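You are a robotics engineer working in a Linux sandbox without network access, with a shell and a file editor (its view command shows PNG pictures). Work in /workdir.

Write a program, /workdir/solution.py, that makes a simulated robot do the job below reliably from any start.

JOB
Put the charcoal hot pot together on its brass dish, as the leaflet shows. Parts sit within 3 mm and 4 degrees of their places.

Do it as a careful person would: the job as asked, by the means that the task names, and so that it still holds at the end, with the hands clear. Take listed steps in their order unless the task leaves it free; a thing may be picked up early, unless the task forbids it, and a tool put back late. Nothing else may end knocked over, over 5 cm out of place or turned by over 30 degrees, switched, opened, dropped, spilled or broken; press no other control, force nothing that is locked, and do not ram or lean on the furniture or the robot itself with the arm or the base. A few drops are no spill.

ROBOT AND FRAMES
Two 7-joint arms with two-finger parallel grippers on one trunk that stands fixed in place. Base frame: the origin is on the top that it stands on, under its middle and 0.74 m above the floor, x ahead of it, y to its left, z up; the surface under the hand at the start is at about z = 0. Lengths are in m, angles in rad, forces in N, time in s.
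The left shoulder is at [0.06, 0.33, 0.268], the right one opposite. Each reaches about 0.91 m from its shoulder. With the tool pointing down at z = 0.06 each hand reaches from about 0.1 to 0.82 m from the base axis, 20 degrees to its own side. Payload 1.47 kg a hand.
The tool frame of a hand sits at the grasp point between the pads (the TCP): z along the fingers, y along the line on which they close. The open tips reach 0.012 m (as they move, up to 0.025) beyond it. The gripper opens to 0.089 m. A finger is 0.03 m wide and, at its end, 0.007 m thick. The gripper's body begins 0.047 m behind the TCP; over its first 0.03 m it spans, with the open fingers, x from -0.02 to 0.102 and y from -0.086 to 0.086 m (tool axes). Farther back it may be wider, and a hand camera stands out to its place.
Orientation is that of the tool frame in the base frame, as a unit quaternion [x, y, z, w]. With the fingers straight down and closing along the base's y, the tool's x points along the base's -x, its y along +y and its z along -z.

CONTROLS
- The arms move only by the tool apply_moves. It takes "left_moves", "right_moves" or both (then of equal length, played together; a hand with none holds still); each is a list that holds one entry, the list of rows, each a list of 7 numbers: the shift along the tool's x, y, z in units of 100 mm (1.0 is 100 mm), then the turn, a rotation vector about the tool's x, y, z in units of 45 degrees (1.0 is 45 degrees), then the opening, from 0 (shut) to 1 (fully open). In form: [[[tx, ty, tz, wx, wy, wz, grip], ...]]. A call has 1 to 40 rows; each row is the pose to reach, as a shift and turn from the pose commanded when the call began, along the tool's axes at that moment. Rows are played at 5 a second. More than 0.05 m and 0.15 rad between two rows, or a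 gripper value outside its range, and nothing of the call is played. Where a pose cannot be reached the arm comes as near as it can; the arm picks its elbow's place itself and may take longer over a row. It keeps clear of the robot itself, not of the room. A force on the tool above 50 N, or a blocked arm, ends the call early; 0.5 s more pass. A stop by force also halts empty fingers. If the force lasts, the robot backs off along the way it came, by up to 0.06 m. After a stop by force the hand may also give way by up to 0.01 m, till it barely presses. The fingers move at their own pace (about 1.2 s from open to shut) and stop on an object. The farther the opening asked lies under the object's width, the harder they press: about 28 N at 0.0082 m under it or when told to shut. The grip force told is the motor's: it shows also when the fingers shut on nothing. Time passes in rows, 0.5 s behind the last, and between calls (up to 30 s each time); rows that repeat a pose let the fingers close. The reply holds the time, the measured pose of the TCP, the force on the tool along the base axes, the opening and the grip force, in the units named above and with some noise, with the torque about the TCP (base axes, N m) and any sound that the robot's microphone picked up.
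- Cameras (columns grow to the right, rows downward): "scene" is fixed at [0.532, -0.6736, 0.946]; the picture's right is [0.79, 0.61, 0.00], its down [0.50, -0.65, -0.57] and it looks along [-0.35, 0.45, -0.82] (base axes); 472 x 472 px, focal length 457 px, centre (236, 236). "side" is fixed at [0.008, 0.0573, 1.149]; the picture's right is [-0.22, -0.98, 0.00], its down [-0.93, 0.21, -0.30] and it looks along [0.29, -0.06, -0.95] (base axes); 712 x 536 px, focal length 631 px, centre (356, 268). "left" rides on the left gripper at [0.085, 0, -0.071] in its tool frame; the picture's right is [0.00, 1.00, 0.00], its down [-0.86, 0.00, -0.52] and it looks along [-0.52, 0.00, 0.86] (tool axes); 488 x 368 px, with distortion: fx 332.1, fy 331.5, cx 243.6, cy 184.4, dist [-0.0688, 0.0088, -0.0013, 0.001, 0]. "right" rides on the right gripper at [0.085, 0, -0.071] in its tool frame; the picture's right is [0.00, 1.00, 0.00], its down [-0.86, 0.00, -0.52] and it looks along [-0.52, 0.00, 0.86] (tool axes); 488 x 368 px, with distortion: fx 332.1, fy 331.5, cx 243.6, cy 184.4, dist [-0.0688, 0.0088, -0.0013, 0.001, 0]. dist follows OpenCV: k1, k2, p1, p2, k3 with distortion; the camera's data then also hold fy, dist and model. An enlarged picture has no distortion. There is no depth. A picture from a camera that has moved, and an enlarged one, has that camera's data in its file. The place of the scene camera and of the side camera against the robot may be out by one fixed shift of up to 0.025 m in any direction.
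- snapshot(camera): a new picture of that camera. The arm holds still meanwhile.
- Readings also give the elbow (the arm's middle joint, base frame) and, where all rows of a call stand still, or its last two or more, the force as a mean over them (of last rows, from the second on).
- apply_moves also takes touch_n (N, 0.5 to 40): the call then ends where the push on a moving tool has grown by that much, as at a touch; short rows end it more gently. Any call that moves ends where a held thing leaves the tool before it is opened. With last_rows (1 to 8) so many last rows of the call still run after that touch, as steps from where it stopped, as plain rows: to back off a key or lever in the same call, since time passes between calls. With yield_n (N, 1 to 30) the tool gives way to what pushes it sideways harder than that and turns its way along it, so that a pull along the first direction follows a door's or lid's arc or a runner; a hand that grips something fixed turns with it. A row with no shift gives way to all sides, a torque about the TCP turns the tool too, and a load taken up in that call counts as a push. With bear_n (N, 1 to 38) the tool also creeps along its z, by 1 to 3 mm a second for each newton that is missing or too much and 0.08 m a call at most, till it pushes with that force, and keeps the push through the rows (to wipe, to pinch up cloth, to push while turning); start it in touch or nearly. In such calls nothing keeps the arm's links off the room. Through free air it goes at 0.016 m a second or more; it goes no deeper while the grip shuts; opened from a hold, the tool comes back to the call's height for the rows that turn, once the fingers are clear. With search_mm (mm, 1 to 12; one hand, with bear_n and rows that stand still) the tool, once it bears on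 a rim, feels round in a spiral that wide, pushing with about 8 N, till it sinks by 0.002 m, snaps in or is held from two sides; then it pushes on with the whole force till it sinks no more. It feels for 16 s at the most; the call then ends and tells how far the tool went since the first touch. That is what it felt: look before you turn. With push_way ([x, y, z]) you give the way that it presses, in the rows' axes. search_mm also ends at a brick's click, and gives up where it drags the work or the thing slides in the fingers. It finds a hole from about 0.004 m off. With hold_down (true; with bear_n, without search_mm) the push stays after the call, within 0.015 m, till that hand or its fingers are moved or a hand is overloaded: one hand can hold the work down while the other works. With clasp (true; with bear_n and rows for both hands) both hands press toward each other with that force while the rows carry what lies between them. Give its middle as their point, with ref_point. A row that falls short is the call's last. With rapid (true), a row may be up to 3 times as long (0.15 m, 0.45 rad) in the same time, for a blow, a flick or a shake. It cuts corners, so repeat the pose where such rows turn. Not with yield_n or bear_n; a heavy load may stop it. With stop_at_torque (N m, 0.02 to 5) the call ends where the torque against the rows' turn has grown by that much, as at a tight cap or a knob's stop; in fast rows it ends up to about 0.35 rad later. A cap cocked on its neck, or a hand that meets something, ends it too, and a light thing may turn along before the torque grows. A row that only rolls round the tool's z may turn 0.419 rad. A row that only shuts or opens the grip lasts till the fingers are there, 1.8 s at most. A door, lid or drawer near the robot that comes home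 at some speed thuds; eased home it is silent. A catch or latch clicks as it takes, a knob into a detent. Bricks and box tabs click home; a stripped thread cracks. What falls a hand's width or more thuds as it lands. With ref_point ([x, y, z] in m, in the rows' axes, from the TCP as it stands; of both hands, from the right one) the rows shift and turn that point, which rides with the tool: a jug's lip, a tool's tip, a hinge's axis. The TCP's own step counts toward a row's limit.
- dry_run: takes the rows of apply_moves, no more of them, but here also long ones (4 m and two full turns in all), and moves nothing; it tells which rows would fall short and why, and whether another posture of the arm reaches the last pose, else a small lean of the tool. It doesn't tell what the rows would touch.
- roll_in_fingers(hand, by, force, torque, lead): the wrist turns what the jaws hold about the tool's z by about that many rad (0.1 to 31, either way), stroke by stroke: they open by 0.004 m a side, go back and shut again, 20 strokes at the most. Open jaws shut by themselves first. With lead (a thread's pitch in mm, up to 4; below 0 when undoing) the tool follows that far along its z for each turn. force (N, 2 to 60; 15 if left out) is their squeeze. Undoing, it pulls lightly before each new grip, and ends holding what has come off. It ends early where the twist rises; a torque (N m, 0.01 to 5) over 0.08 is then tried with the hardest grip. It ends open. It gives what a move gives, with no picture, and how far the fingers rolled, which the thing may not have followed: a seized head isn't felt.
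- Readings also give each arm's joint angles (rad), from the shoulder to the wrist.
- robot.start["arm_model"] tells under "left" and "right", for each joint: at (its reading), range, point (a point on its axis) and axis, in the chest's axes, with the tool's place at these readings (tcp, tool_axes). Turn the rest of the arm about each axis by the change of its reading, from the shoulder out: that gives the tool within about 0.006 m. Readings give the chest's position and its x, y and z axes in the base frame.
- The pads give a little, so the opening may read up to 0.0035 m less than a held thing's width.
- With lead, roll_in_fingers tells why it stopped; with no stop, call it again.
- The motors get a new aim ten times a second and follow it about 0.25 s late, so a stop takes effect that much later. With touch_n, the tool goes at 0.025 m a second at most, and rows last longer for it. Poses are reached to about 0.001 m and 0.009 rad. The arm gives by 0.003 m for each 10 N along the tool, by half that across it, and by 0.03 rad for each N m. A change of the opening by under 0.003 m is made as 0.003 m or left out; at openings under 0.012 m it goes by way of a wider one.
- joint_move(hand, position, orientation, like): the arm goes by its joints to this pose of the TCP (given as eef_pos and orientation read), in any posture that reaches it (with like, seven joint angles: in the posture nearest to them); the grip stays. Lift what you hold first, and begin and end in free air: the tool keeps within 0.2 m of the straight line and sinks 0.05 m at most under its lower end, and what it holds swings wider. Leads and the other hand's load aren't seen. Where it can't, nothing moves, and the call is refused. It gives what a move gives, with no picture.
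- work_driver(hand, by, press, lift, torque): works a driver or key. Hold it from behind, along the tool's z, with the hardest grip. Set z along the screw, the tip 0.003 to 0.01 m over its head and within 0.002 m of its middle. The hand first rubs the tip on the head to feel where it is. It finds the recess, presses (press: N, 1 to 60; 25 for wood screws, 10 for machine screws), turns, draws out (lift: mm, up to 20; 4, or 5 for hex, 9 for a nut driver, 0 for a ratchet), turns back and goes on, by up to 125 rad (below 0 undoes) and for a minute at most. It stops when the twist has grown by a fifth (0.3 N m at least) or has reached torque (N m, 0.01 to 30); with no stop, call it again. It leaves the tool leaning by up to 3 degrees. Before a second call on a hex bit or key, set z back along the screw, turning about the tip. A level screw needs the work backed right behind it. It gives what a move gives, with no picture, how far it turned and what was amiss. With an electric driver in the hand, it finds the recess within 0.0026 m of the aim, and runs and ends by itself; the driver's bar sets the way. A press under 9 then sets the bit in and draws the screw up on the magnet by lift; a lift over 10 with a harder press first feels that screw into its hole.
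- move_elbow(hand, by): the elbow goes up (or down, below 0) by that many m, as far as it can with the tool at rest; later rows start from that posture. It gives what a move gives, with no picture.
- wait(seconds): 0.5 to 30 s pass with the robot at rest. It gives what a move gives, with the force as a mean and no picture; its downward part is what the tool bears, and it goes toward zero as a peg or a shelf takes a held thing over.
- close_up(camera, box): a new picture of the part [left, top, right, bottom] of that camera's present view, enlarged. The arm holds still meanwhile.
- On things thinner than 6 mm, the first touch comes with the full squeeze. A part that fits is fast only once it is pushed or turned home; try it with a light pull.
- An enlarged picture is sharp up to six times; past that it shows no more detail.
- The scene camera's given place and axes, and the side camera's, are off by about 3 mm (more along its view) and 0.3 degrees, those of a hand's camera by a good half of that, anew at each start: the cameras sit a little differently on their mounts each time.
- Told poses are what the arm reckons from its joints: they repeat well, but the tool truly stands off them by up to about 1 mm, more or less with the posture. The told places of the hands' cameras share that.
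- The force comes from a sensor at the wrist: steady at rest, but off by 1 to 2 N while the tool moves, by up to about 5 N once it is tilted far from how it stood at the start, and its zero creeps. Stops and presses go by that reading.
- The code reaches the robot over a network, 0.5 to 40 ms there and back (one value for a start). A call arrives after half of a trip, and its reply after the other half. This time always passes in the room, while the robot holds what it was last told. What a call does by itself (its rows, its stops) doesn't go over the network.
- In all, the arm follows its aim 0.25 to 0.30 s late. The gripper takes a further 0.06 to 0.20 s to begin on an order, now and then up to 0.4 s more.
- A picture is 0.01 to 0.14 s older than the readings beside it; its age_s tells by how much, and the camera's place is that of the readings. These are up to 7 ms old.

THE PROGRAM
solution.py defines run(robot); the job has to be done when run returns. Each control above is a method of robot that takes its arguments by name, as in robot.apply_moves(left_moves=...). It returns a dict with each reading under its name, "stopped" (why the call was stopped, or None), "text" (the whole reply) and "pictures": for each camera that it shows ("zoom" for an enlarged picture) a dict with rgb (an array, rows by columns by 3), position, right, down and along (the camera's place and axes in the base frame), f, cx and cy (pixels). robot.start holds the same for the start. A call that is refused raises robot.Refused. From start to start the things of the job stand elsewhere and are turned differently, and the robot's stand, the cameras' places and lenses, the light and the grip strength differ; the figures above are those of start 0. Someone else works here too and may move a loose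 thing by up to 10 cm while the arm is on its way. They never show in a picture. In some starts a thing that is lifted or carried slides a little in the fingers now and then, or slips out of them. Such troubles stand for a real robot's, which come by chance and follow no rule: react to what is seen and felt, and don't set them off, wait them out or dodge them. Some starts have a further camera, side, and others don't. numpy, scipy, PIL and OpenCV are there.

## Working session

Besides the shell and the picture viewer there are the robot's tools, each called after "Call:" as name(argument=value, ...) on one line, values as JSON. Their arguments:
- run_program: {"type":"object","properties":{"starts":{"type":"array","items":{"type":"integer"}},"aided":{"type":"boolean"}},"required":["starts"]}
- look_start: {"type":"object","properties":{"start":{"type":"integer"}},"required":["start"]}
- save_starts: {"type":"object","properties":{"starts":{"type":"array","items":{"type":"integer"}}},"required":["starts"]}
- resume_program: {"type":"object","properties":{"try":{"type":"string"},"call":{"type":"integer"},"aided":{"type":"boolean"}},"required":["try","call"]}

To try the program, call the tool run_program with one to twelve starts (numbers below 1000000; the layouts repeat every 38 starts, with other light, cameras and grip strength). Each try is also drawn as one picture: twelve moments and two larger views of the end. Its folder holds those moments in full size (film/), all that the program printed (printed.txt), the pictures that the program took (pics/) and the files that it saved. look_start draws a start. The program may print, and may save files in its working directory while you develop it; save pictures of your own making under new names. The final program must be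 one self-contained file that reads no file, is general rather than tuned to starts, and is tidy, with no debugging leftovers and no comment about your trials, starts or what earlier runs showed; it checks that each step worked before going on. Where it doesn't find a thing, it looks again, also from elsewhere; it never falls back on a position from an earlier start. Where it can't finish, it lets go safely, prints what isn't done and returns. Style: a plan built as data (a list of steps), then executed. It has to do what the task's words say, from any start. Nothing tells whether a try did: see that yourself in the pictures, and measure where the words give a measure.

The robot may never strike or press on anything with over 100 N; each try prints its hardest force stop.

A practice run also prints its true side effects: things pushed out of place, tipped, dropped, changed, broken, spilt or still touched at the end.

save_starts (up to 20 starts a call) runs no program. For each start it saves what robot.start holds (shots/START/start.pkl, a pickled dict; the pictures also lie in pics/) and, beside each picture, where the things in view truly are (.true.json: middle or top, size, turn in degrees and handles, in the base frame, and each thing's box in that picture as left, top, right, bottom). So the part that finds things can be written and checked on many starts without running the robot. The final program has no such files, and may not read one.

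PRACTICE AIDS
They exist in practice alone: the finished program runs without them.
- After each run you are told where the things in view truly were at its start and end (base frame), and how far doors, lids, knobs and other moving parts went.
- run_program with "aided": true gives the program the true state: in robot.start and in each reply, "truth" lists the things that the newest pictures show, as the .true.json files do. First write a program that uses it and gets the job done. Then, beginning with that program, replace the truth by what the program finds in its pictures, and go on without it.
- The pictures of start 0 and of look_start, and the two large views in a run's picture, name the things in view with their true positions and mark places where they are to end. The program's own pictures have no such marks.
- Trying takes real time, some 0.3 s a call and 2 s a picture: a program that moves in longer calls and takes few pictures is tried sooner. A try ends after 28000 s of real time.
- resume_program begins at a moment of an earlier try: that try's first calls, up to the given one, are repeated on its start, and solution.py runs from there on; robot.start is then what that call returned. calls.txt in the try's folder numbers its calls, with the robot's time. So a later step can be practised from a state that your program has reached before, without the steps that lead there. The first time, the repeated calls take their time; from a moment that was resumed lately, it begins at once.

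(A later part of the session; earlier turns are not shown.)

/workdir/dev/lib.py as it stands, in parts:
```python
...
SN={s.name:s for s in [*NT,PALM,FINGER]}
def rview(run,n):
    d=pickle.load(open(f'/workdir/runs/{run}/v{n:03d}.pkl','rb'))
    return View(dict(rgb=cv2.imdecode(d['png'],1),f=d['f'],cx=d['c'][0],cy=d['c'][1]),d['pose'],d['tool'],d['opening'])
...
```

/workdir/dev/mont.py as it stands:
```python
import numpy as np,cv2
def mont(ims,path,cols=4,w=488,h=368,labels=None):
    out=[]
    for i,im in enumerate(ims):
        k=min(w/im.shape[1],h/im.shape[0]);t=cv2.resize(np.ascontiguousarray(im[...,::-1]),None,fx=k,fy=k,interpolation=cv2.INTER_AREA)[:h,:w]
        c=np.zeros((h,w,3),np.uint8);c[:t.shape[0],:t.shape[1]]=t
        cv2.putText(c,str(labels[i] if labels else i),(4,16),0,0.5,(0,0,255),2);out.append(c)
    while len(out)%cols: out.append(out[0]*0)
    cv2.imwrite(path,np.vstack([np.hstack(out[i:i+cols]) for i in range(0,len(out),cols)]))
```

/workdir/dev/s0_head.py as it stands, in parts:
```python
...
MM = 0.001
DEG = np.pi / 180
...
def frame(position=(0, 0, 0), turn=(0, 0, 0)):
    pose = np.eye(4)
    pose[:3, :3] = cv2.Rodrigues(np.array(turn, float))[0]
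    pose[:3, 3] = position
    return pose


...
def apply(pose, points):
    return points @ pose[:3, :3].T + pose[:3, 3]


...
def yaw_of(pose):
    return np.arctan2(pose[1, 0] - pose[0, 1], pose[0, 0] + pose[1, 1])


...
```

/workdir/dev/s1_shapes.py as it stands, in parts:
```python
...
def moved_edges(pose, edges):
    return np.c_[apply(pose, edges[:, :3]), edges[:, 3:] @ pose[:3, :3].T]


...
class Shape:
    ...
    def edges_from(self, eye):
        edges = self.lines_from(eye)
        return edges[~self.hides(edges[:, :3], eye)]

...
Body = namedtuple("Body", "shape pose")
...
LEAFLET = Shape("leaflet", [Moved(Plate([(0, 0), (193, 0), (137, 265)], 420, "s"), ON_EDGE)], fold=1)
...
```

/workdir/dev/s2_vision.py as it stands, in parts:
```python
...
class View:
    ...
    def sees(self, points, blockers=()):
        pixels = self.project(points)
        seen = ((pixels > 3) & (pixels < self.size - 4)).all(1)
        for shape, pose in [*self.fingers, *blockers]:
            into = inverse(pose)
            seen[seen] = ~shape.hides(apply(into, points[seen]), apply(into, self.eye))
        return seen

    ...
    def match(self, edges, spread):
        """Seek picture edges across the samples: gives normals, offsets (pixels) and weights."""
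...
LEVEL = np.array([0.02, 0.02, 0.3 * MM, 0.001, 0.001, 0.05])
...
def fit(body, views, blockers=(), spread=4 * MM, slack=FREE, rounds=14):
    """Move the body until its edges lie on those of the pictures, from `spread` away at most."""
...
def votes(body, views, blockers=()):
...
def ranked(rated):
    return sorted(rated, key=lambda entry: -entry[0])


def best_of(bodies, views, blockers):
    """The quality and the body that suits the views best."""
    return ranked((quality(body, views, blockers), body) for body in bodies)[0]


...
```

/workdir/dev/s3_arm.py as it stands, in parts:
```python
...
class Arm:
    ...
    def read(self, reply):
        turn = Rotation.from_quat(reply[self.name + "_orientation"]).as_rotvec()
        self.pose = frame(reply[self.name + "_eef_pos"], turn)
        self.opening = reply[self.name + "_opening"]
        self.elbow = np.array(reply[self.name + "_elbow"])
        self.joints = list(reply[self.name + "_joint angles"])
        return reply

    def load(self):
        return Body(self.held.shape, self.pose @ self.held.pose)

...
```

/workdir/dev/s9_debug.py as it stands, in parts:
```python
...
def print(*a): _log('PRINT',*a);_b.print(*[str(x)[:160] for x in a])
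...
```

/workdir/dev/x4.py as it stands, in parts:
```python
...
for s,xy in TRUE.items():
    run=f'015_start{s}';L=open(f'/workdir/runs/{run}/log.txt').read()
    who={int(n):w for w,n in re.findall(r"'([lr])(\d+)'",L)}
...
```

```bash
cd /workdir/dev && sed -n 300,560p s4_job.py; cat lib.py t1.py
```

```text
                below = fit(Body(base, lifted(site, SEATS[base])), [view], blockers, MM, SNUG, rounds=8)
                step -= step_between(self.seated(base), below)
                spread += doubt(below, view, blockers, 2 * SNUG)
            firmness += inverse(spread)
            pull += inverse(spread) @ step
        if not sites:
            raise Trouble(f"the {body.shape.name} is not over its seat")
        body = nudged(body, np.linalg.solve(firmness, pull))
        change, self.site = sites[0] @ inverse(self.site), sites[0]
        return Body(body.shape, change @ body.pose)

    # ------------------------------------------------------------ handling things

    def crowding(self, tool, opening, bodies):
        """How tight a fit the hand is at a pose: 0 with room to spare, infinite in collision."""
        points = hand_cloud(tool, opening)
        room, height = clearance(points, bodies, 0.02), points[:, 2].min()
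        if room < MM or height < 4 * MM:
            return np.inf
        behind_work = (points[:, 0] - 0.5 * points[:, 2]).max() - self.site[0, 3] - 0.1
        return (1 - room / 0.02) ** 2 + 100 * max(0, BOARDS - height) + 15 * max(0, behind_work)

    def choose_grasp(self, arm, body, grips, goals):
        """The easiest grip, grasp and goal pose for a body; `goals` lists the poses for a grasp."""
        others, options = self.bodies(but=body.shape), []
        for grip in grips:
            for grasp, oddness in grip.options(body.shape.fold):
                tool = body.pose @ grasp
                lean = tilt_of(tool @ FLIP)
                cost = arm.strain(tool) + 0.8 * oddness + 0.6 * lean + 0.3 * sum(
                    length(turn_of(inverse(tool) @ earlier)) < 0.5 for earlier in self.tried)
                if lean < LEAN and cost < np.inf:
                    options.append((cost, grip, grasp))
        choices = []
        for cost, grip, grasp in sorted(options, key=lambda option: option[0]):
            if len(choices) >= 12 and cost > -choices[11][0]:
                break
            cost += self.crowding(body.pose @ grasp, grip.opening, others)
            if cost < np.inf and clearance(hand_cloud(body.pose @ grasp, grip.opening), [body], MM) > 0.3 * MM:
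                ends = ranked((-arm.strain(goal @ grasp) - 6 * tilt_of(goal), goal)
                              for goal in goals(grasp) if tilt_of(goal @ grasp @ FLIP) < LEAN)
                for ease, goal in ends[:6]:
                    ease -= cost + self.crowding(goal @ grasp, grip.width + 7 * MM, others)
                    choices = ranked(choices + [(ease, grip, grasp, goal)]) if ease > -np.inf else choices
        for _, grip, grasp, goal in choices[:24]:
            tool = body.pose @ grasp
            if arm.can_follow([tool @ frame(-0.05 * UP), tool, lifted(tool, 0.06),
                               lifted(goal @ grasp, 0.06), goal @ grasp]):
                return grip, grasp, goal
            self.tried.append(tool)
        return None

    def pick(self, body, grips, goals):
        """Take a part up; gives the arm that holds it and the goal pose that suits its grasp."""
        shape, others, nearer = body.shape, self.bodies(but=body.shape), self.arm_for(middle_of(body))
        for arm in (nearer, self.other(nearer)):
            self.stand_by(self.other(arm))
            choice = self.choose_grasp(arm, body, grips, goals)
            if choice:
                break
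        else:
            raise NoGrasp(f"neither hand has a way to take the {shape.name} as it lies")
        grip, grasp, goal = choice
        self.travel(arm, body.pose @ grasp @ frame(-0.05 * UP))
        score, body = best_fit(body, [arm.look(cloud_of(body))], others, LEVEL)
        if score < CONVINCING:
            raise Trouble(f"the {shape.name} has moved")
        self.tried.append(body.pose @ grasp)
        arm.grip(grip.opening)
        arm.feel(body.pose @ grasp, 6, 5 * MM)
        if length((inverse(arm.pose) @ body.pose @ grasp)[:3, 3]) > 5 * MM:
            raise Trouble(f"the fingers met something on their way to the {shape.name}")
        arm.grip(0)
        if abs(arm.opening - grip.width) > min(5 * MM, 0.7 * grip.width):
            raise Trouble(f"the fingers missed the {shape.name}")
        arm.note_load(body)
        self.taken = body.pose, arm.opening
        del self.loose[shape]
        arm.go(lifted(arm.pose, 0.025), step=0.01)
        score, body = best_fit(arm.load(), [arm.look(cloud_of(arm.load()))], others)
        if score >= CONVINCING:
            arm.note_load(body)
        return arm, goal

    def over_seat(self, body, height):
        """The pose above a part's seat that is nearest to how the part is turned."""
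        turn, fold = yaw_of(body.pose) - yaw_of(self.site), body.shape.fold
        if fold:
            turn -= wrap(turn, 2 * np.pi / fold)
        return lifted(self.site, SEATS[body.shape] + height) @ spun(turn)

    def sits(self, body):
        error = inverse(self.over_seat(body, 0)) @ body.pose
        return length(error[:3, 3]) < 2.5 * MM and length(turn_of(error)) < 3 * DEG

    def line_up(self, arm, base, height):
        """Bring the held part level and square over its seat, with the other hand watching."""
        for _ in range(4):
            side, own = (self.close_look(hand, arm.load()) for hand in (self.other(arm), arm))
            side.fingers += [Body(PALM, arm.pose), *fingers(arm.pose, arm.opening)]
            body = self.relate(arm.load(), base, [side, own])
            arm.note_load(body)
            arm.go(arm.placing(self.over_seat(body, height)), step=0.01)
            if length(cloud_of(body) - cloud_of(arm.load())).max() < 4 * MM:
                return
        raise Trouble(f"the {body.shape.name} does not keep still in the fingers")

    def insert(self, arm, part):
        """Lower the held part, from halt to halt, until it rests on its seat."""
        halts = np.array(part.halts) * MM
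        for halt, below in zip(halts, [*halts[1:], -0.3 * MM]):
            for _ in range(4):
                self.line_up(arm, part.base, halt)
                start = arm.pose
                arm.feel(arm.placing(self.over_seat(arm.load(), below)), 4, (5 if below > 0 else 2) * MM)
                if start[2, 3] - arm.pose[2, 3] > halt - max(below, 0) - 2.5 * MM:
                    break
                arm.go(start, step=0.01)
            else:
                raise Trouble(f"the {part.shape.name} does not go down")

    def let_go(self, arm):
        """Open the fingers a little, draw the hand back and open them fully."""
        if arm.held:
            self.loose[arm.held.shape], arm.held = arm.load(), None
        if arm.asked_opening == 0:
            arm.grip(max(arm.opening + 7 * MM, 14 * MM))
        with suppress(OutOfReach):
            arm.feel(arm.pose @ frame(-0.05 * UP), 8, 5 * MM)
        arm.grip(FULL_OPENING)

    def free_spot(self, arm, shape):
        """A bare, even place on the arm's side of the dish where a part can be stood."""
        middle = self.site[:3, 3] + (-0.04, 0.27 * arm.side, 0)
        self.stand_by(self.other(arm))
        sweep = Sweep(self.look_at(arm, middle, 0.38), middle[:2] - 0.12, middle[:2] + 0.12)
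        disc = np.vstack([ring(r, 5 * MM)[:, :3] for r in np.arange(0.005, shape.radius + 0.02, 0.004)])
        clutter = sum(np.hypot(*sweep.under(point)[:2]) for point in disc) / len(disc)
        spots = []
        for row, column in itertools.product(range(0, len(clutter), 3), repeat=2):
            spot = middle + (column * sweep.CELL - 0.12, row * sweep.CELL - 0.12, 0)
            room = min(length((middle_of(body) - spot)[:2]) - body.shape.radius - shape.radius
                       for body in self.bodies(but=shape) + [self.seated(POT)])
            strain = arm.strain(pointing_down(spot + 0.05 * UP, bearing(spot - arm.shoulder)))
            spots.append((20 * min(room, 0.06) - 10 * clutter[row, column] - strain, spot))
        return ranked(spots)[0][1]

    def set_down(self, arm, pose):
        """Stand the held part at a pose on the table or a board."""
        goal = arm.placing(pose)
        self.travel(arm, lifted(goal, 0.03))
        arm.feel(lifted(goal, -0.015), 6, 3 * MM)
        self.let_go(arm)

    def set_aside(self, part):
        """Take a part to a free spot, and leave it there as upright as one grasp allows."""
        spot = self.free_spot(self.arm_for(middle_of(self.loose[part.shape])), part.shape)
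        self.set_down(*self.pick(self.locate(part.shape), part.grips,
                                 lambda grasp: resting_poses(part.shape, grasp, spot)))

    def make_room(self):
        """Stand parts further off if the pot would overhang them."""
        for part in PARTS[1:]:
            gap = length(cloud_of(self.loose[part.shape])[:, :2] - self.site[:2, 3]).min()
            if gap < (0.1 if SEATS[part.shape] > SEATS[POT] else 0.06):
                self.set_aside(part)

    def fit_part(self, part):
        """Fetch a part, put it on its seat and check from both sides that it sits there."""
        shape = part.shape
        self.check_site()
        if not self.sits(self.locate(shape)):
            goals = [self.seated(shape).pose @ spun(turn) for turn in around(shape.fold or 12)]
            try:
                arm, goal = self.pick(self.loose[shape], part.grips[:1], lambda grasp: goals)
            except NoGrasp:
                self.set_aside(part)
                raise
            self.travel(arm, arm.placing(lifted(goal, part.halts[0] * MM)))
            self.insert(arm, part)
            self.let_go(arm)
        views = self.side_views(self.loose[shape])
        self.loose[shape] = self.relate(self.loose[shape], part.base, views)
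        if not self.sits(self.loose[shape]):
            raise Trouble(f"the {shape.name} does not sit in its place")
        del self.loose[shape]
        self.built.append(shape)
        self.review(views)

    def review(self, views):
        """Check that the earlier parts that show still sit; take off what is over one that does not."""
        fitted = PARTS[:len(self.built) - 1]
        for index, part in enumerate(fitted[:-1]):
            if part.shape in (POT, LID, PIPE):
                body = self.relate(self.seated(part.shape), part.base, views)
                if not self.sits(body):
                    for later in fitted[:index:-1]:
                        self.loose[later.shape] = self.seated(self.built.pop())
                        self.set_aside(later)
                    self.loose[self.built.pop()] = body
                    raise Trouble(f"the {part.shape.name} has left its seat")

    def build_up_to(self, part):
        """Fit a part, after any earlier one that had to come off again."""
        while part.shape not in self.built:
            self.fit_part(PARTS[len(self.built) - 1])

    def recover(self):
        """Put back what a hand still holds, and get both hands open and clear."""
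        for arm in self.arms:
            if arm.held:
                (origin, width), body = self.taken, arm.load()
                arm.grip(0)
                if abs(arm.opening - width) < min(8 * MM, 0.6 * width):
                    self.set_down(arm, origin)
                    continue
                over_site = length(body.pose[:2, 3] - self.site[:2, 3]) < 0.015
                fall = body.pose[2, 3] - (SEATS[body.shape] if over_site else BOARDS)
                arm.note_load(Body(body.shape, lifted(body.pose, -fall)))
            if arm.asked_opening < FULL_OPENING:
                self.let_go(arm)


Step = namedtuple("Step", "title action arguments", defaults=[()])
PLAN = [Step("find the brass dish", Job.find_site),
        Step("calibrate the hand cameras", Job.calibrate),
        Step("find the parts", Job.survey),
        Step("make room round the dish", Job.make_room)]
for _part in PARTS:
    PLAN.append(Step(f"fit the {_part.shape.name}", Job.build_up_to, (_part,)))
    if _part.shape is STAND:
        PLAN.append(Step("find the fire stand's window", Job.find_window))


def carry_out(job, step):
    """Do one step, and again after trouble; tells whether it got done."""
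    job.tried.clear()
    for _ in range(TRIES):
        try:
            step.action(job, *step.arguments)
            return True
        except Trouble as trouble:
            print(f"{step.title}: {trouble}")
        try:
            job.recover()
        except Trouble as trouble:
            print(f"while letting go: {trouble}")
    return False


def run(robot):
    job = Job(robot)
    for number, step in enumerate(PLAN):
        if not carry_out(job, step):
            print("Not done:", "; ".join(step.title for step in PLAN[number:]))
            return
    print("The hot pot is put together.")
import os
os.environ['OMP_NUM_THREADS']=os.environ['OPENBLAS_NUM_THREADS']='1'
for _f in ('s0_head','s1_shapes','s2_vision','s3_arm','s4_job'):
    if os.path.exists(f'/workdir/dev/{_f}.py'): exec(compile(open(f'/workdir/dev/{_f}.py').read(),f'/workdir/dev/{_f}.py','exec'))
import pickle,glob,time,sys,json
from mont import mont
TN={'brass dish':DISH,'ash pan':PAN,'brass fire stand':STAND,'iron grate':GRATE,'charcoal briquette':BRIQUETTE,'copper hot pot':POT,'broth divider':DIVIDER,'copper ring lid':LID,'chimney pipe':PIPE,'damper cap':CAP}
NT={v:k for k,v in TN.items()}
def mkview(d): return View(d['picture'],d['pose'],d['tool'],d['opening'])
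def err(body,t):
    c=min((apply(body.pose@spun(a),body.shape.middle+[0,0.0183*(body.shape is DIVIDER),0]) for a in around(3)),key=lambda c:length(c-t['centre']))
    f=body.shape.fold
    return ((c-t['centre'])*1000).round(1),round(tilt_of(body.pose)/DEG-t['tilt'],1),round(wrap(bearing(body.pose[:3,0])/DEG-t['yaw'],360/f),1) if f else 0
def draw(view,bodies,blockers=()):
    im=view.rgb.copy()
    for b in bodies:
        e=view.edges_of(b,blockers)
        if len(e)==0: continue
        e=moved_edges(b.pose,e);w=view.match(e,1)[2]
        for (x,y),q in zip(view.project(e[:,:3]),w): im[int(round(y)),int(round(x))]=(0,255,0) if q>.3 else (0,60,255)
    return im
def oldview(d,key='zoom',w=0.089):
    tool=np.eye(4);tool[:3,:3]=d['R'];tool[:3,3]=d['p']
    return View(d[key],camera_pose(d[key]),tool,d.get('w',w))
def tbody(t):
    s=TN[t['name']];pose=frame(t['centre'],(0,0,t['yaw']*DEG))@frame(-s.middle-[0,0.0183*(s is DIVIDER),0])
    return Body(s,pose)
def tr(d,name=None):
    T=d['truth'];name=name or d['name']
    if isinstance(T,dict): return T if T.get('name')==name else T.get(name)
    return next((t for t in T if t['name']==name),None)
SN={s.name:s for s in [*NT,PALM,FINGER]}
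def rview(run,n):
    d=pickle.load(open(f'/workdir/runs/{run}/v{n:03d}.pkl','rb'))
    return View(dict(rgb=cv2.imdecode(d['png'],1),f=d['f'],cx=d['c'][0],cy=d['c'][1]),d['pose'],d['tool'],d['opening'])
def rfits(run): return pickle.load(open(f'/workdir/runs/{run}/fits.pkl','rb'))
def rfit(run,f):
    return Body(SN[f['name']],f['guess']),Body(SN[f['name']],f['pose']),[rview(run,n) for n in f['views']],[Body(SN[n],p) for n,p in f['blockers']]
def draw(view,bodies,blockers=()):
    im=view.rgb.copy()
    for b in bodies:
        e=view.edges_of(b,blockers)
        if len(e)==0: continue
        e=moved_edges(b.pose,e);w=view.match(e,1)[2]
        for (x,y),q in zip(np.round(view.project(e[:,:3])-.5).astype(int),w): im[y:y+2,x:x+2]=(0,255,0) if q>.3 else (0,60,255)
    return im
SN['hot pot']=DISH
from lib import *
class R: start=pickle.load(open('../shots/0/start.pkl','rb'))
job=Job(R());job.built=[DISH]
V,T=pickle.load(open('../runs/008_start5/survey.pkl','rb'))
job.site=frame((*T['brass dish']['centre'][:2],0));job.loose={s:tbody(T[NT[s]]) for s in EASIEST_FIRST}
Arm.can_follow=lambda *a:True
def play(arm,poses,**k):
    P=[arm.pose]+poses
    print('    rows',len(poses),round(max(length((inverse(a)@b)[:3,3]) for a,b in zip(P,P[1:])),3),round(max(length(turn_of(inverse(a)@b)) for a,b in zip(P,P[1:])),3),[int(p[2,3]*1000) for p in P[::2]]);arm.pose=poses[-1]
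Arm.play=play;Arm.raise_elbow=lambda a:0
TI={PAN:(90,180),STAND:(90,180),GRATE:(148,),BRIQUETTE:(90,),POT:(138,180),DIVIDER:(70,180),LID:(159,),PIPE:(70,96,180),CAP:(45,127)}
for part in PARTS:
    s=part.shape;b=job.loose[s];arm=job.arm_for(middle_of(b));t=time.time()
    goals=[job.seated(s).pose@spun(t) for t in around(s.fold or 12)]
    gr,g,goal=job.choose_grasp(arm,b,part.grips[:1],lambda g:goals)
    print(s.name,round(time.time()-t,1),round(tilt_of(g@FLIP)/DEG),arm.polar(b.pose@g).round(2),arm.polar(goal@g).round(2))
    del job.loose[s]
    arm.pose=lifted(b.pose@g,.025);arm.opening=gr.width;arm.held=Body(s,inverse(g));job.travel(arm,arm.placing(lifted(goal,part.halts[0]*MM)));arm.held=None
    keep=job.loose;job.loose={}
    for ti in TI[s]:
        out=[]
        for d in (0,1.5,3,4.5):
            spot=np.array([.35,job.site[1,3]+.25*arm.side,0])
            p=spun(d)@frame(turn=(ti*DEG,0,0))@spun(np.pi/2*(s is BRIQUETTE));p=frame(spot)@lifted(p,-apply(p,s.cloud)[:,2].min());t=time.time()
            c=job.choose_grasp(arm,Body(s,p),part.grips[:1],lambda g:goals)
            if c: out.append(f'direct {tilt_of(p@c[1]@FLIP)/DEG:.0f}/{tilt_of(c[1]@FLIP)/DEG:.0f}');continue
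            c=job.choose_grasp(arm,Body(s,p),part.grips,lambda g:resting_poses(s,g,spot))
            out.append(f'g{part.grips.index(c[0])} {tilt_of(p@c[1]@FLIP)/DEG:.0f}/{tilt_of(c[2]@c[1]@FLIP)/DEG:.0f}->{tilt_of(c[2])/DEG:.0f} {time.time()-t:.0f}s' if c else 'none')
        print('    tilt',ti,out)
    job.loose=keep;job.built.append(s)
```

View /workdir/start0/pics/000_scene.png

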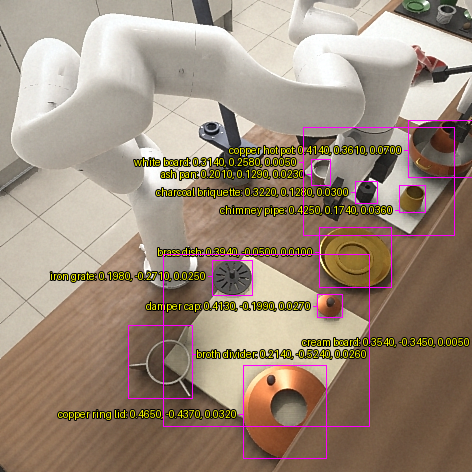

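View /workdir/start0/pics/000_side.png

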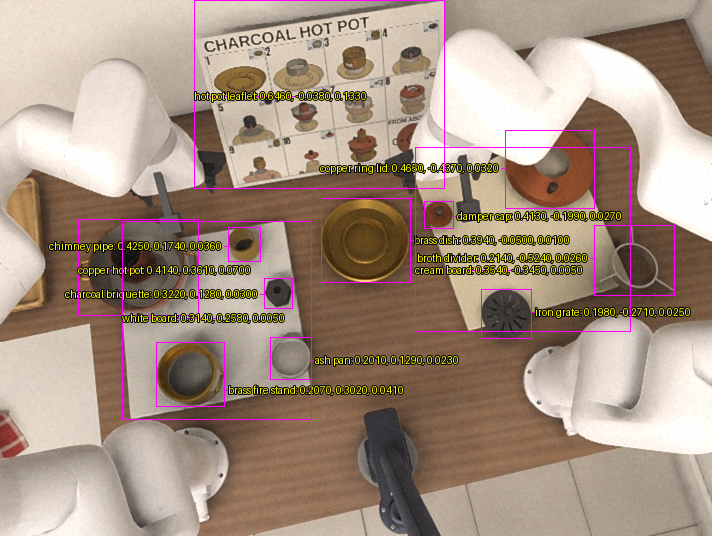

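```bash
cd /workdir && ls runs shots | head -80; ls runs/015_start7 | head -20; grep -c . runs/015_start7/log.txt; grep -v "fit#" runs/015_start7/log.txt | cut -c1-220 | head -70; cat dev/x5.py dev/sf.py
```

```text
runs:
003_start0
004_start0
005_start4
006_start21
007_start6
008_start1
008_start13
008_start14
008_start18
008_start2
008_start20
008_start23
008_start24
008_start3
008_start5
008_start7
008_start8
009_start0
009_start18
009_start5
010_start1
010_start13
010_start2
010_start3
010_start6
010_start7
011_start3
012_start13
013_start2
014_start2
015_start13
015_start18
015_start2
015_start3
015_start6
015_start7
016_start7
017_start7
018_start7

shots:
0
1
10
11
12
13
14
15
16
17
18
19
2
20
21
22
23
24
25
3
4
5
6
7
8
9
calls.txt
film
film.png
fits.pkl
log.txt
pics
printed.txt
solution.py
state0.pkl
state121.pkl
state135.pkl
state161.pkl
state187.pkl
state20.pkl
state218.pkl
state251.pkl
state283.pkl
state309.pkl
state42.pkl
state60.pkl
327
   0.0 c0 STEP find the brass dish
  33.8 c16   sweep hot pot [(0.66, [401.0, -49.0, 7.0], 0)]
  42.4 c20  TRUE dish[0, 0, 10]y74t0
  42.4 c20 STEP calibrate the hand cameras
  96.7 c42  TRUE dish[0, 0, 10]y74t0
  96.7 c42  calib [array([ 0.72, -0.45, -4.24]), array([ 0.57,  1.75, -1.76])] [400.6 -49.7  -0. ] tilt 0.0 yaw 0.0
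  96.7 c42 STEP find the parts
 130.0 c60   sweep copper pot [(0.8, [513.0, 330.0, 70.0], 0)]
 130.0 c60   sweep ring lid [(0.65, [460.0, -482.0, 31.0], 6)]
 130.0 c60   sweep fire stand [(0.78, [222.0, 337.0, 42.0], 0)]
 130.0 c60   sweep iron grate [(0.77, [273.0, -225.0, 25.0], 1)]
 130.0 c60   sweep damper cap [(0.74, [421.0, -272.0, 26.0], 0)]
 130.0 c60   sweep charcoal briquette [(0.78, [304.0, 108.0, 30.0], 1)]
 130.0 c60   sweep chimney pipe [(0.69, [460.0, 126.0, 37.0], 0)]
 130.0 c60   sweep ash pan [(0.74, [198.0, 150.0, 22.0], 15), (0.42, [202.0, 149.0, 19.0], 14)]
 130.0 c60   sweep broth divider [(0.75, [242.0, -413.0, 33.0], 0)]
 130.0 c60  TRUE dish[0, 0, 10]y74t0
 130.0 c60 STEP make room round the dish
 130.0 c60  TRUE dish[0, 0, 10]y74t0
 130.0 c60 STEP fit the ash pan
 155.6 c70  located ash pan [203.4 149.9  10.5] tilt 16.9 yaw -0.0 [199.6 149.9  22.9]
 155.6 c71  grasp left pitch 15 [ 0.23 -0.92  0.05  0.75  0.04 -0.04] [ 0.51 -0.84  0.04  0.14  0.17  0.2 ] tilt 0
 161.6 c74   grip left 0.089 0.0888
 164.2 c75   feel None left [ 0.3 -0.3 -0. ] F [0.5, 0.0, -0.3] None
 165.9 c76   grip left 0 0.0684
 172.2 c81   relate ash pan [-0.4  0.1 21. ] tilt 0.3 yaw -29.9
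 177.7 c83   feel None left [-0.1  0.6 -0.8] F [0.3, -0.2, 0.6] None
 179.1 c84   grip left 0.0754 0.0749
 181.8 c85   feel None left [ 0.4 -0.   0.5] F [0.2, -0.1, 0.0] None
 183.4 c86   grip left 0.089 0.0888
 190.6 c90   relate ash pan [-0.  -0.7  0. ] tilt 0.1 yaw -29.9
 190.6 c90  DONE ash pan site [400.7 -49.8  -0. ] tilt 0.0 yaw 0.0
 190.6 c90  TRUE dish[0, 0, 10]y74t0 pan[0, 0, 18]y5t0
 190.6 c90 STEP fit the fire stand
 200.0 c96  located fire stand [222.2 337.   10.2] tilt 0.1 yaw 0.0 [222.2 337.1  41.2]
 200.0 c97  grasp left pitch 0 [ 0.21  0.03  0.08  1.54 -0.    0.  ] [ 0.5  -0.93  0.08 -0.12 -0.    0.  ] tilt 0
 208.8 c100   grip left 0.026 0.0257
 211.4 c101   feel None left [-0.9 -0.4  0.4] F [0.4, 0.1, -0.1] None
 213.1 c102   grip left 0 0.006
 224.1 c108   relate fire stand [-0.6 -0.2 39.3] tilt 0.1 yaw -150.7
 228.7 c110   feel None left [ 0.5  0.2 -0. ] F [0.4, -0.2, -2.6] None
 228.7 c112   relate fire stand [-0.6  0.1 17.7] tilt 0.1 yaw -151.4
 234.2 c114   feel None left [ 0.2  0.5 -0.2] F [0.0, -0.1, -1.6] None
 235.8 c115   grip left 0.014 0.0139
 238.5 c116   feel None left [-0.5 -0.   0.5] F [0.3, -0.4, -0.4] None
 240.9 c117   grip left 0.089 0.0888
 248.2 c121   relate fire stand [-0.2 -0.7 -0. ] tilt 0.1 yaw -151.5
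 248.2 c121  DONE fire stand site [400.6 -49.6  -0. ] tilt 0.0 yaw 0.0
 248.2 c121  TRUE dish[0, 0, 10]y74t0 pan[0, 0, 18]y5t0 stand[0, 0, 36]y78t0
 248.2 c121 STEP find the fire stand's window
 277.8 c135  TRUE dish[0, 0, 10]y74t0 pan[0, 0, 18]y5t0 stand[0, 0, 36]y78t0
 277.8 c135 STEP fit the iron grate
 287.1 c141  located iron grate [ 272.9 -224.8   10.2] tilt 0.1 yaw -6.7 [ 272.9 -224.7   25.2]
 287.1 c142  grasp right pitch 0 [ 0.24  0.46  0.05 -0.05 -0.   -0.  ] [ 0.44  0.69  0.08  0.15 -0.   -0.  ] tilt 0
 293.1 c145   grip right 0.036 0.036
 295.6 c146   feel None left [-0.3  0.3  0.8] F [0.0, 0.0, -0.1] None
 297.6 c147   grip right 0 0.0125
 303.1 c152   relate iron grate [ 1.   0.1 31. ] tilt 0.6 yaw -59.9
 309.9 c154   feel None left [ 0.1  0.4 -0.5] F [0.0, -0.2, -1.7] None
 311.2 c155   grip right 0.0195 0.0197
 314.1 c156   feel None left [-0.2 -0.5 -0.1] F [0.0, 0.0, -0.3] None
 316.3 c157   grip right 0.089 0.0888
 323.2 c161   relate iron grate [-0.4 -0.1  0.1] tilt 0.1 yaw -59.9
 323.2 c161  DONE iron grate site [401.  -49.6  -0. ] tilt 0.0 yaw 78.0
 323.2 c161  TRUE dish[0, 0, 10]y74t0 pan[0, 0, 18]y5t0 stand[0, 0, 36]y78t0 grate[0, -1, 60]y-162t0
 323.2 c161 STEP fit the charcoal briquette
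 333.7 c167  located charcoal briquette [304.2 108.2  10.3] tilt 0.2 yaw 28.0 [304.3 108.2  30.3]
 333.7 c168  grasp left pitch 0 [ 0.33 -0.74  0.05 -0.34  0.    0.  ] [ 0.51 -0.84  0.09 -0.42 -0.    0.  ] tilt 0
 338.6 c171   grip left 0.064 0.0641
 341.1 c172   feel None left [-0.1  0.  -0.2] F [0.2, -0.1, -0.4] None
from lib import *
class R: start=pickle.load(open('../shots/3/start.pkl','rb'))
L,Rr=Arm(R,'left'),Arm(R,'right')
for a,p,q,j in [(L,[0.4276,-0.1993,0.3298],[0.857,-0.516,-0.003,-0.004],(1.873,-.096)),(Rr,[0.4881,-0.4239,0.3432],[0.759,-0.581,-0.233,-0.178],(1.785,.934)),(L,[0.4594,0.4558,0.3426],[0.759,0.583,-0.229,0.177],(1.861,.754)),(L,L.pose[:3,3],[0,1,0,0],L.joints[5:])]:
    P=frame(p,Rotation.from_quat(q).as_rotvec());h,w,f=a.posture(P);c=unit(h-w)
    print(round(np.arctan2(f@c,f@P[:3,2]),2),round(np.arccos(c@P[:3,0]),2),j,a.strain(P))
t=time.time();print(len(L.viewpoints(np.array([.4,0,0]),0,.6,.3)),time.time()-t,len(L.cloud(L.pose)),len(LEAFLET.cloud))
# leaflet geometry
ims=[]
for run,x,y,yaw in(('015_start3',.638,-.196,0),('015_start13',.638,.23,0),('015_start6',.647,-.14,-2)):
    b=Body(LEAFLET,frame((x,y,0),yaw*DEG*UP)@frame((-.0965,0,0)))
    for n in (15,18,9,23): ims.append(draw(rview(run,n),[b]))
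mont(ims,'/tmp/a.png',4)
from lib import *
ims=[];lab=[]
for a in sys.argv[1:]:
    if 'start' in a: run=a;F=rfits(run);continue
    if a[0]=='v': ims.append(rview(run,int(a[1:])).rgb);lab.append(a);continue
    g,b,vs,bl=rfit(run,F[int(a)])
    for v in vs: ims.append(draw(v,[b],bl));lab.append(f"{a} {b.shape.name} {F[int(a)]['q']:.2f}")
mont(ims,'/tmp/a.png',min(4,len(ims)),labels=lab)
```

```bash
cd /workdir/dev && cat > t3.py <<'EOF'
from lib import *
def find_leaflet(views, site, others):
    seeds = [Body(LEAFLET, frame((x, site[1] + y, 0))) for x in np.arange(0.08, 0.32, 0.02) + site[0] for y in np.arange(-0.14, 0.15, 0.02)]
    out=[]
    for seed in seeds:
        sc=[np.zeros(15)]
        for view in views:
            e=moved_edges(seed.pose,FACE)
            e=e[view.sees(e[:,:3])]
            if len(e): sc.append(view.match(e,7)[2])
        out.append((np.concatenate(sc).mean(),seed))
    return best_of([fit(s,views,others,10*MM,LEVEL) for _,s in ranked(out)[:8]],views,others)
FACE=LEAFLET.edges_from(np.array([-1,0,.3]))[::4]
for run in ('015_start3','015_start13','015_start6','015_start7','015_start2','015_start18','010_start1'):
    log=open(f'/workdir/runs/{run}/log.txt').read()
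    st=sorted(glob.glob(f'/workdir/runs/{run}/state*.pkl'),key=lambda f:int(f.split('state')[-1][:-4]))
    if len(st)<4: continue
    s=pickle.load(open(st[3],'rb'))
    others=[Body(SN[n],p) for n,p in s['loose']]
    views=[rview(run,n) for n in range(15,21)]
    t=time.time();q,b=find_leaflet(views,s['site'][:3,3],others)
    n=int(run.split('start')[1])
    T=json.load(open(glob.glob(f'/workdir/shots/{n}/pics/*scene.true.json')[0]))
    tt=[t for f in glob.glob(f'/workdir/shots/{n}/pics/*.true.json') for t in (lambda T:T['things'] if isinstance(T,dict) else T)(json.load(open(f))) if 'leaflet' in t['name']]
    print(run,round(q,2),votes(b,views,others),apply(b.pose,np.array([.0965,0,0])).round(3),round(yaw_of(b.pose)/DEG,1),tt and (tt[0]['centre'],tt[0]['yaw']),round(time.time()-t,1))
EOF
python t3.py
```

```text
015_start3 0.75 (np.float64(0.7513303467489664), np.float64(0.8666284554793189)) [ 0.638 -0.196  0.   ] 0.3 ([0.638, -0.196, 0.133], -90.0) 1.4
015_start13 0.77 (np.float64(0.7724926530308257), np.float64(0.8526776606616165)) [0.639 0.23  0.   ] -0.0 ([0.638, 0.23, 0.133], -90.0) 1.5
015_start6 0.79 (np.float64(0.7857122263785014), np.float64(0.8656632373823183)) [ 0.648 -0.14   0.   ] -1.6 ([0.647, -0.14, 0.133], -92.0) 1.4
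015_start7 0.54 (np.float64(0.5412067180238884), np.float64(0.8644748864338753)) [ 0.654 -0.115  0.   ] -0.6 ([0.649, -0.115, 0.133], -90.0) 1.4
015_start2 0.55 (np.float64(0.5470082605505634), np.float64(0.8846216495064172)) [ 0.641 -0.172  0.   ] -0.2 ([0.638, -0.17, 0.133], -90.0) 1.6
015_start18 0.75 (np.float64(0.7535614568764049), np.float64(0.8090997414691294)) [ 0.642 -0.183  0.   ] 1.1 ([0.642, -0.183, 0.133], -89.0) 1.4
```

```bash
cd /workdir/runs && cat > ../dev/mv.py <<'EOF'
import re,sys,glob,json,numpy as np
for run in sys.argv[1:]:
    L=open(f'/workdir/runs/{run}/log.txt').read().splitlines();S={};out=[]
    n=int(run.split('start')[1])
    T={t['name']:t for f in glob.glob(f'/workdir/shots/{n%38}/pics/*.true.json') for t in (lambda T:T['things'] if isinstance(T,dict) else T)(json.load(open(f)))}
    for l in L:
        m=re.search(r'sweep (.*) \[\(([\d.]+), (\[.*?\])',l)
        if m and m[1] not in S and m[1]!='hot pot':
            S[m[1]]=np.array(eval(m[3]))
            t=[t for k,t in T.items() if k.split()[-1]==m[1].split()[-1]]
            if t and np.linalg.norm(np.array(t[0]['centre'][:2])*1000-S[m[1]][:2])>25: out.append(f'before survey {m[1]} {np.linalg.norm(np.array(t[0]["centre"][:2])*1000-S[m[1]][:2]):.0f}')
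        m=re.search(r'located (.*?) \[.*\[(.*)\]',l)
        if m and m[1] in S:
            p=np.array(list(map(float,m[2].split())));d=np.linalg.norm(p-S[m[1]]);S[m[1]]=p
            if d>10: out.append(f'{l.split()[0]} {m[1]} {d:.0f}')
        if 'PRINT' in l: out.append(l.split()[0]+' '+l.split('PRINT')[1][:70])
    print(run,*out[:8],sep='\n    ')
EOF
python ../dev/mv.py 009_* 010_* 015_*
```

```text
009_start0
    610.1  fit the chimney pipe: the chimney pipe does not sit in its place
    659.8 chimney pipe 274
    693.0  fit the chimney pipe: the chimney pipe does not sit in its place
    881.7  fit the chimney pipe: the chimney pipe is nowhere to be seen
    1056.1  fit the chimney pipe: the chimney pipe is nowhere to be seen
    1242.8  fit the chimney pipe: the chimney pipe is nowhere to be seen
    1493.1  The hot pot is put together.
009_start18
    406.9  fit the copper pot: the dish has moved
    464.1  fit the copper pot: the dish has moved
    531.8  fit the copper pot: the dish has moved
    581.5  fit the copper pot: the left hand did not get there: stopped in row 4
    645.3  fit the copper pot: the dish has moved
    710.9  fit the copper pot: the dish has moved
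    727.2  Not done: fit the copper pot; fit the broth divider; fit the ring lid
009_start5
    597.7  fit the chimney pipe: the chimney pipe does not sit in its place
    750.5  fit the chimney pipe: the chimney pipe is nowhere to be seen
    872.2  fit the chimney pipe: the chimney pipe is nowhere to be seen
    1016.4  fit the chimney pipe: the chimney pipe is nowhere to be seen
    1145.8  fit the chimney pipe: the chimney pipe is nowhere to be seen
    1299.0  fit the chimney pipe: the chimney pipe is nowhere to be seen
    1299.0  Not done: fit the chimney pipe; fit the damper cap
010_start1
    677.9  The hot pot is put together.
010_start13
    145.9  fit the ash pan: the ash pan has moved
    169.6 ash pan 69
    501.9  fit the broth divider: the right hand did not get there: it fell shor
    503.4  fit the broth divider: the right hand did not get there: it fell shor
    505.1  fit the broth divider: the right hand did not get there: it fell shor
    506.7  fit the broth divider: the right hand did not get there: it fell shor
    508.4  fit the broth divider: the right hand did not get there: it fell shor
    510.0  fit the broth divider: the right hand did not get there: it fell shor
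010_start2
    538.3  fit the ring lid: the ring lid has moved
    572.2 ring lid 55
    791.1  fit the chimney pipe: the chimney pipe is not over its seat
    860.1 chimney pipe 295
    874.9  fit the chimney pipe: the chimney pipe is not over its seat
    966.1  fit the chimney pipe: the chimney pipe is not over its seat
    1050.8  fit the chimney pipe: the chimney pipe is not over its seat
    1141.8  fit the chimney pipe: the chimney pipe is not over its seat
010_start3
    279.6  fit the iron grate: the iron grate has moved
    303.7 iron grate 70
    646.5  fit the chimney pipe: the left hand did not get there: row 1 steps fa
    647.3  fit the chimney pipe: the left hand did not get there: row 1 steps fa
    648.1  fit the chimney pipe: the left hand did not get there: row 1 steps fa
    648.9  fit the chimney pipe: the left hand did not get there: row 1 steps fa
    649.7  fit the chimney pipe: the left hand did not get there: row 1 steps fa
    650.5  fit the chimney pipe: the left hand did not get there: row 1 steps fa
010_start6
    144.1 chimney pipe 11
    248.3  fit the fire stand: the fire stand has moved
    279.7 fire stand 67
    548.3  fit the broth divider: the right hand did not get there: stopped in r
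    586.6 broth divider 122
    586.6  fit the broth divider: the right hand has no way to take the broth di
    600.6  fit the broth divider: the right hand has no way to take the broth di
    608.2  fit the broth divider: the right hand has no way to take the broth di
010_start7
    655.8  The hot pot is put together.
015_start13
    630.0  The hot pot is put together.
015_start18
    335.4  find the fire stand's window: the right hand was stopped in row 18 (r
    697.5 chimney pipe 203
    798.2  fit the damper cap: the damper cap does not sit in its place
    805.0 damper cap 281
    807.0  fit the damper cap: the copper pot is not over its seat
    807.0  The hot pot is put together.
015_start2
    942.2  fit the damper cap: the damper cap is nowhere to be seen
    1019.7 damper cap 306
    1198.6 chimney pipe 291
    1260.7 ring lid 504
    1592.4 broth divider 417
    1615.5  fit the damper cap: the broth divider has moved
    1644.4  fit the damper cap: the broth divider has moved
    1663.5  fit the damper cap: the broth divider has moved
015_start3
    186.2  fit the ash pan: the left hand was stopped in row 20 (left hand): the
    250.1 ash pan 351
    756.6  The hot pot is put together.
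015_start6
    631.9 chimney pipe 97
    705.9  fit the damper cap: the right hand was stopped in row 4 (right hand):
    734.9  fit the damper cap: the right hand was stopped in row 11 (right hand)
    754.4  fit the damper cap: the right hand was stopped in row 11 (right hand)
    773.7 damper cap 12
    780.7  fit the damper cap: the right hand fell short
    796.1  fit the damper cap: the right hand fell short
    811.7  fit the damper cap: the right hand fell short
015_start7
    647.5  The hot pot is put together.
```

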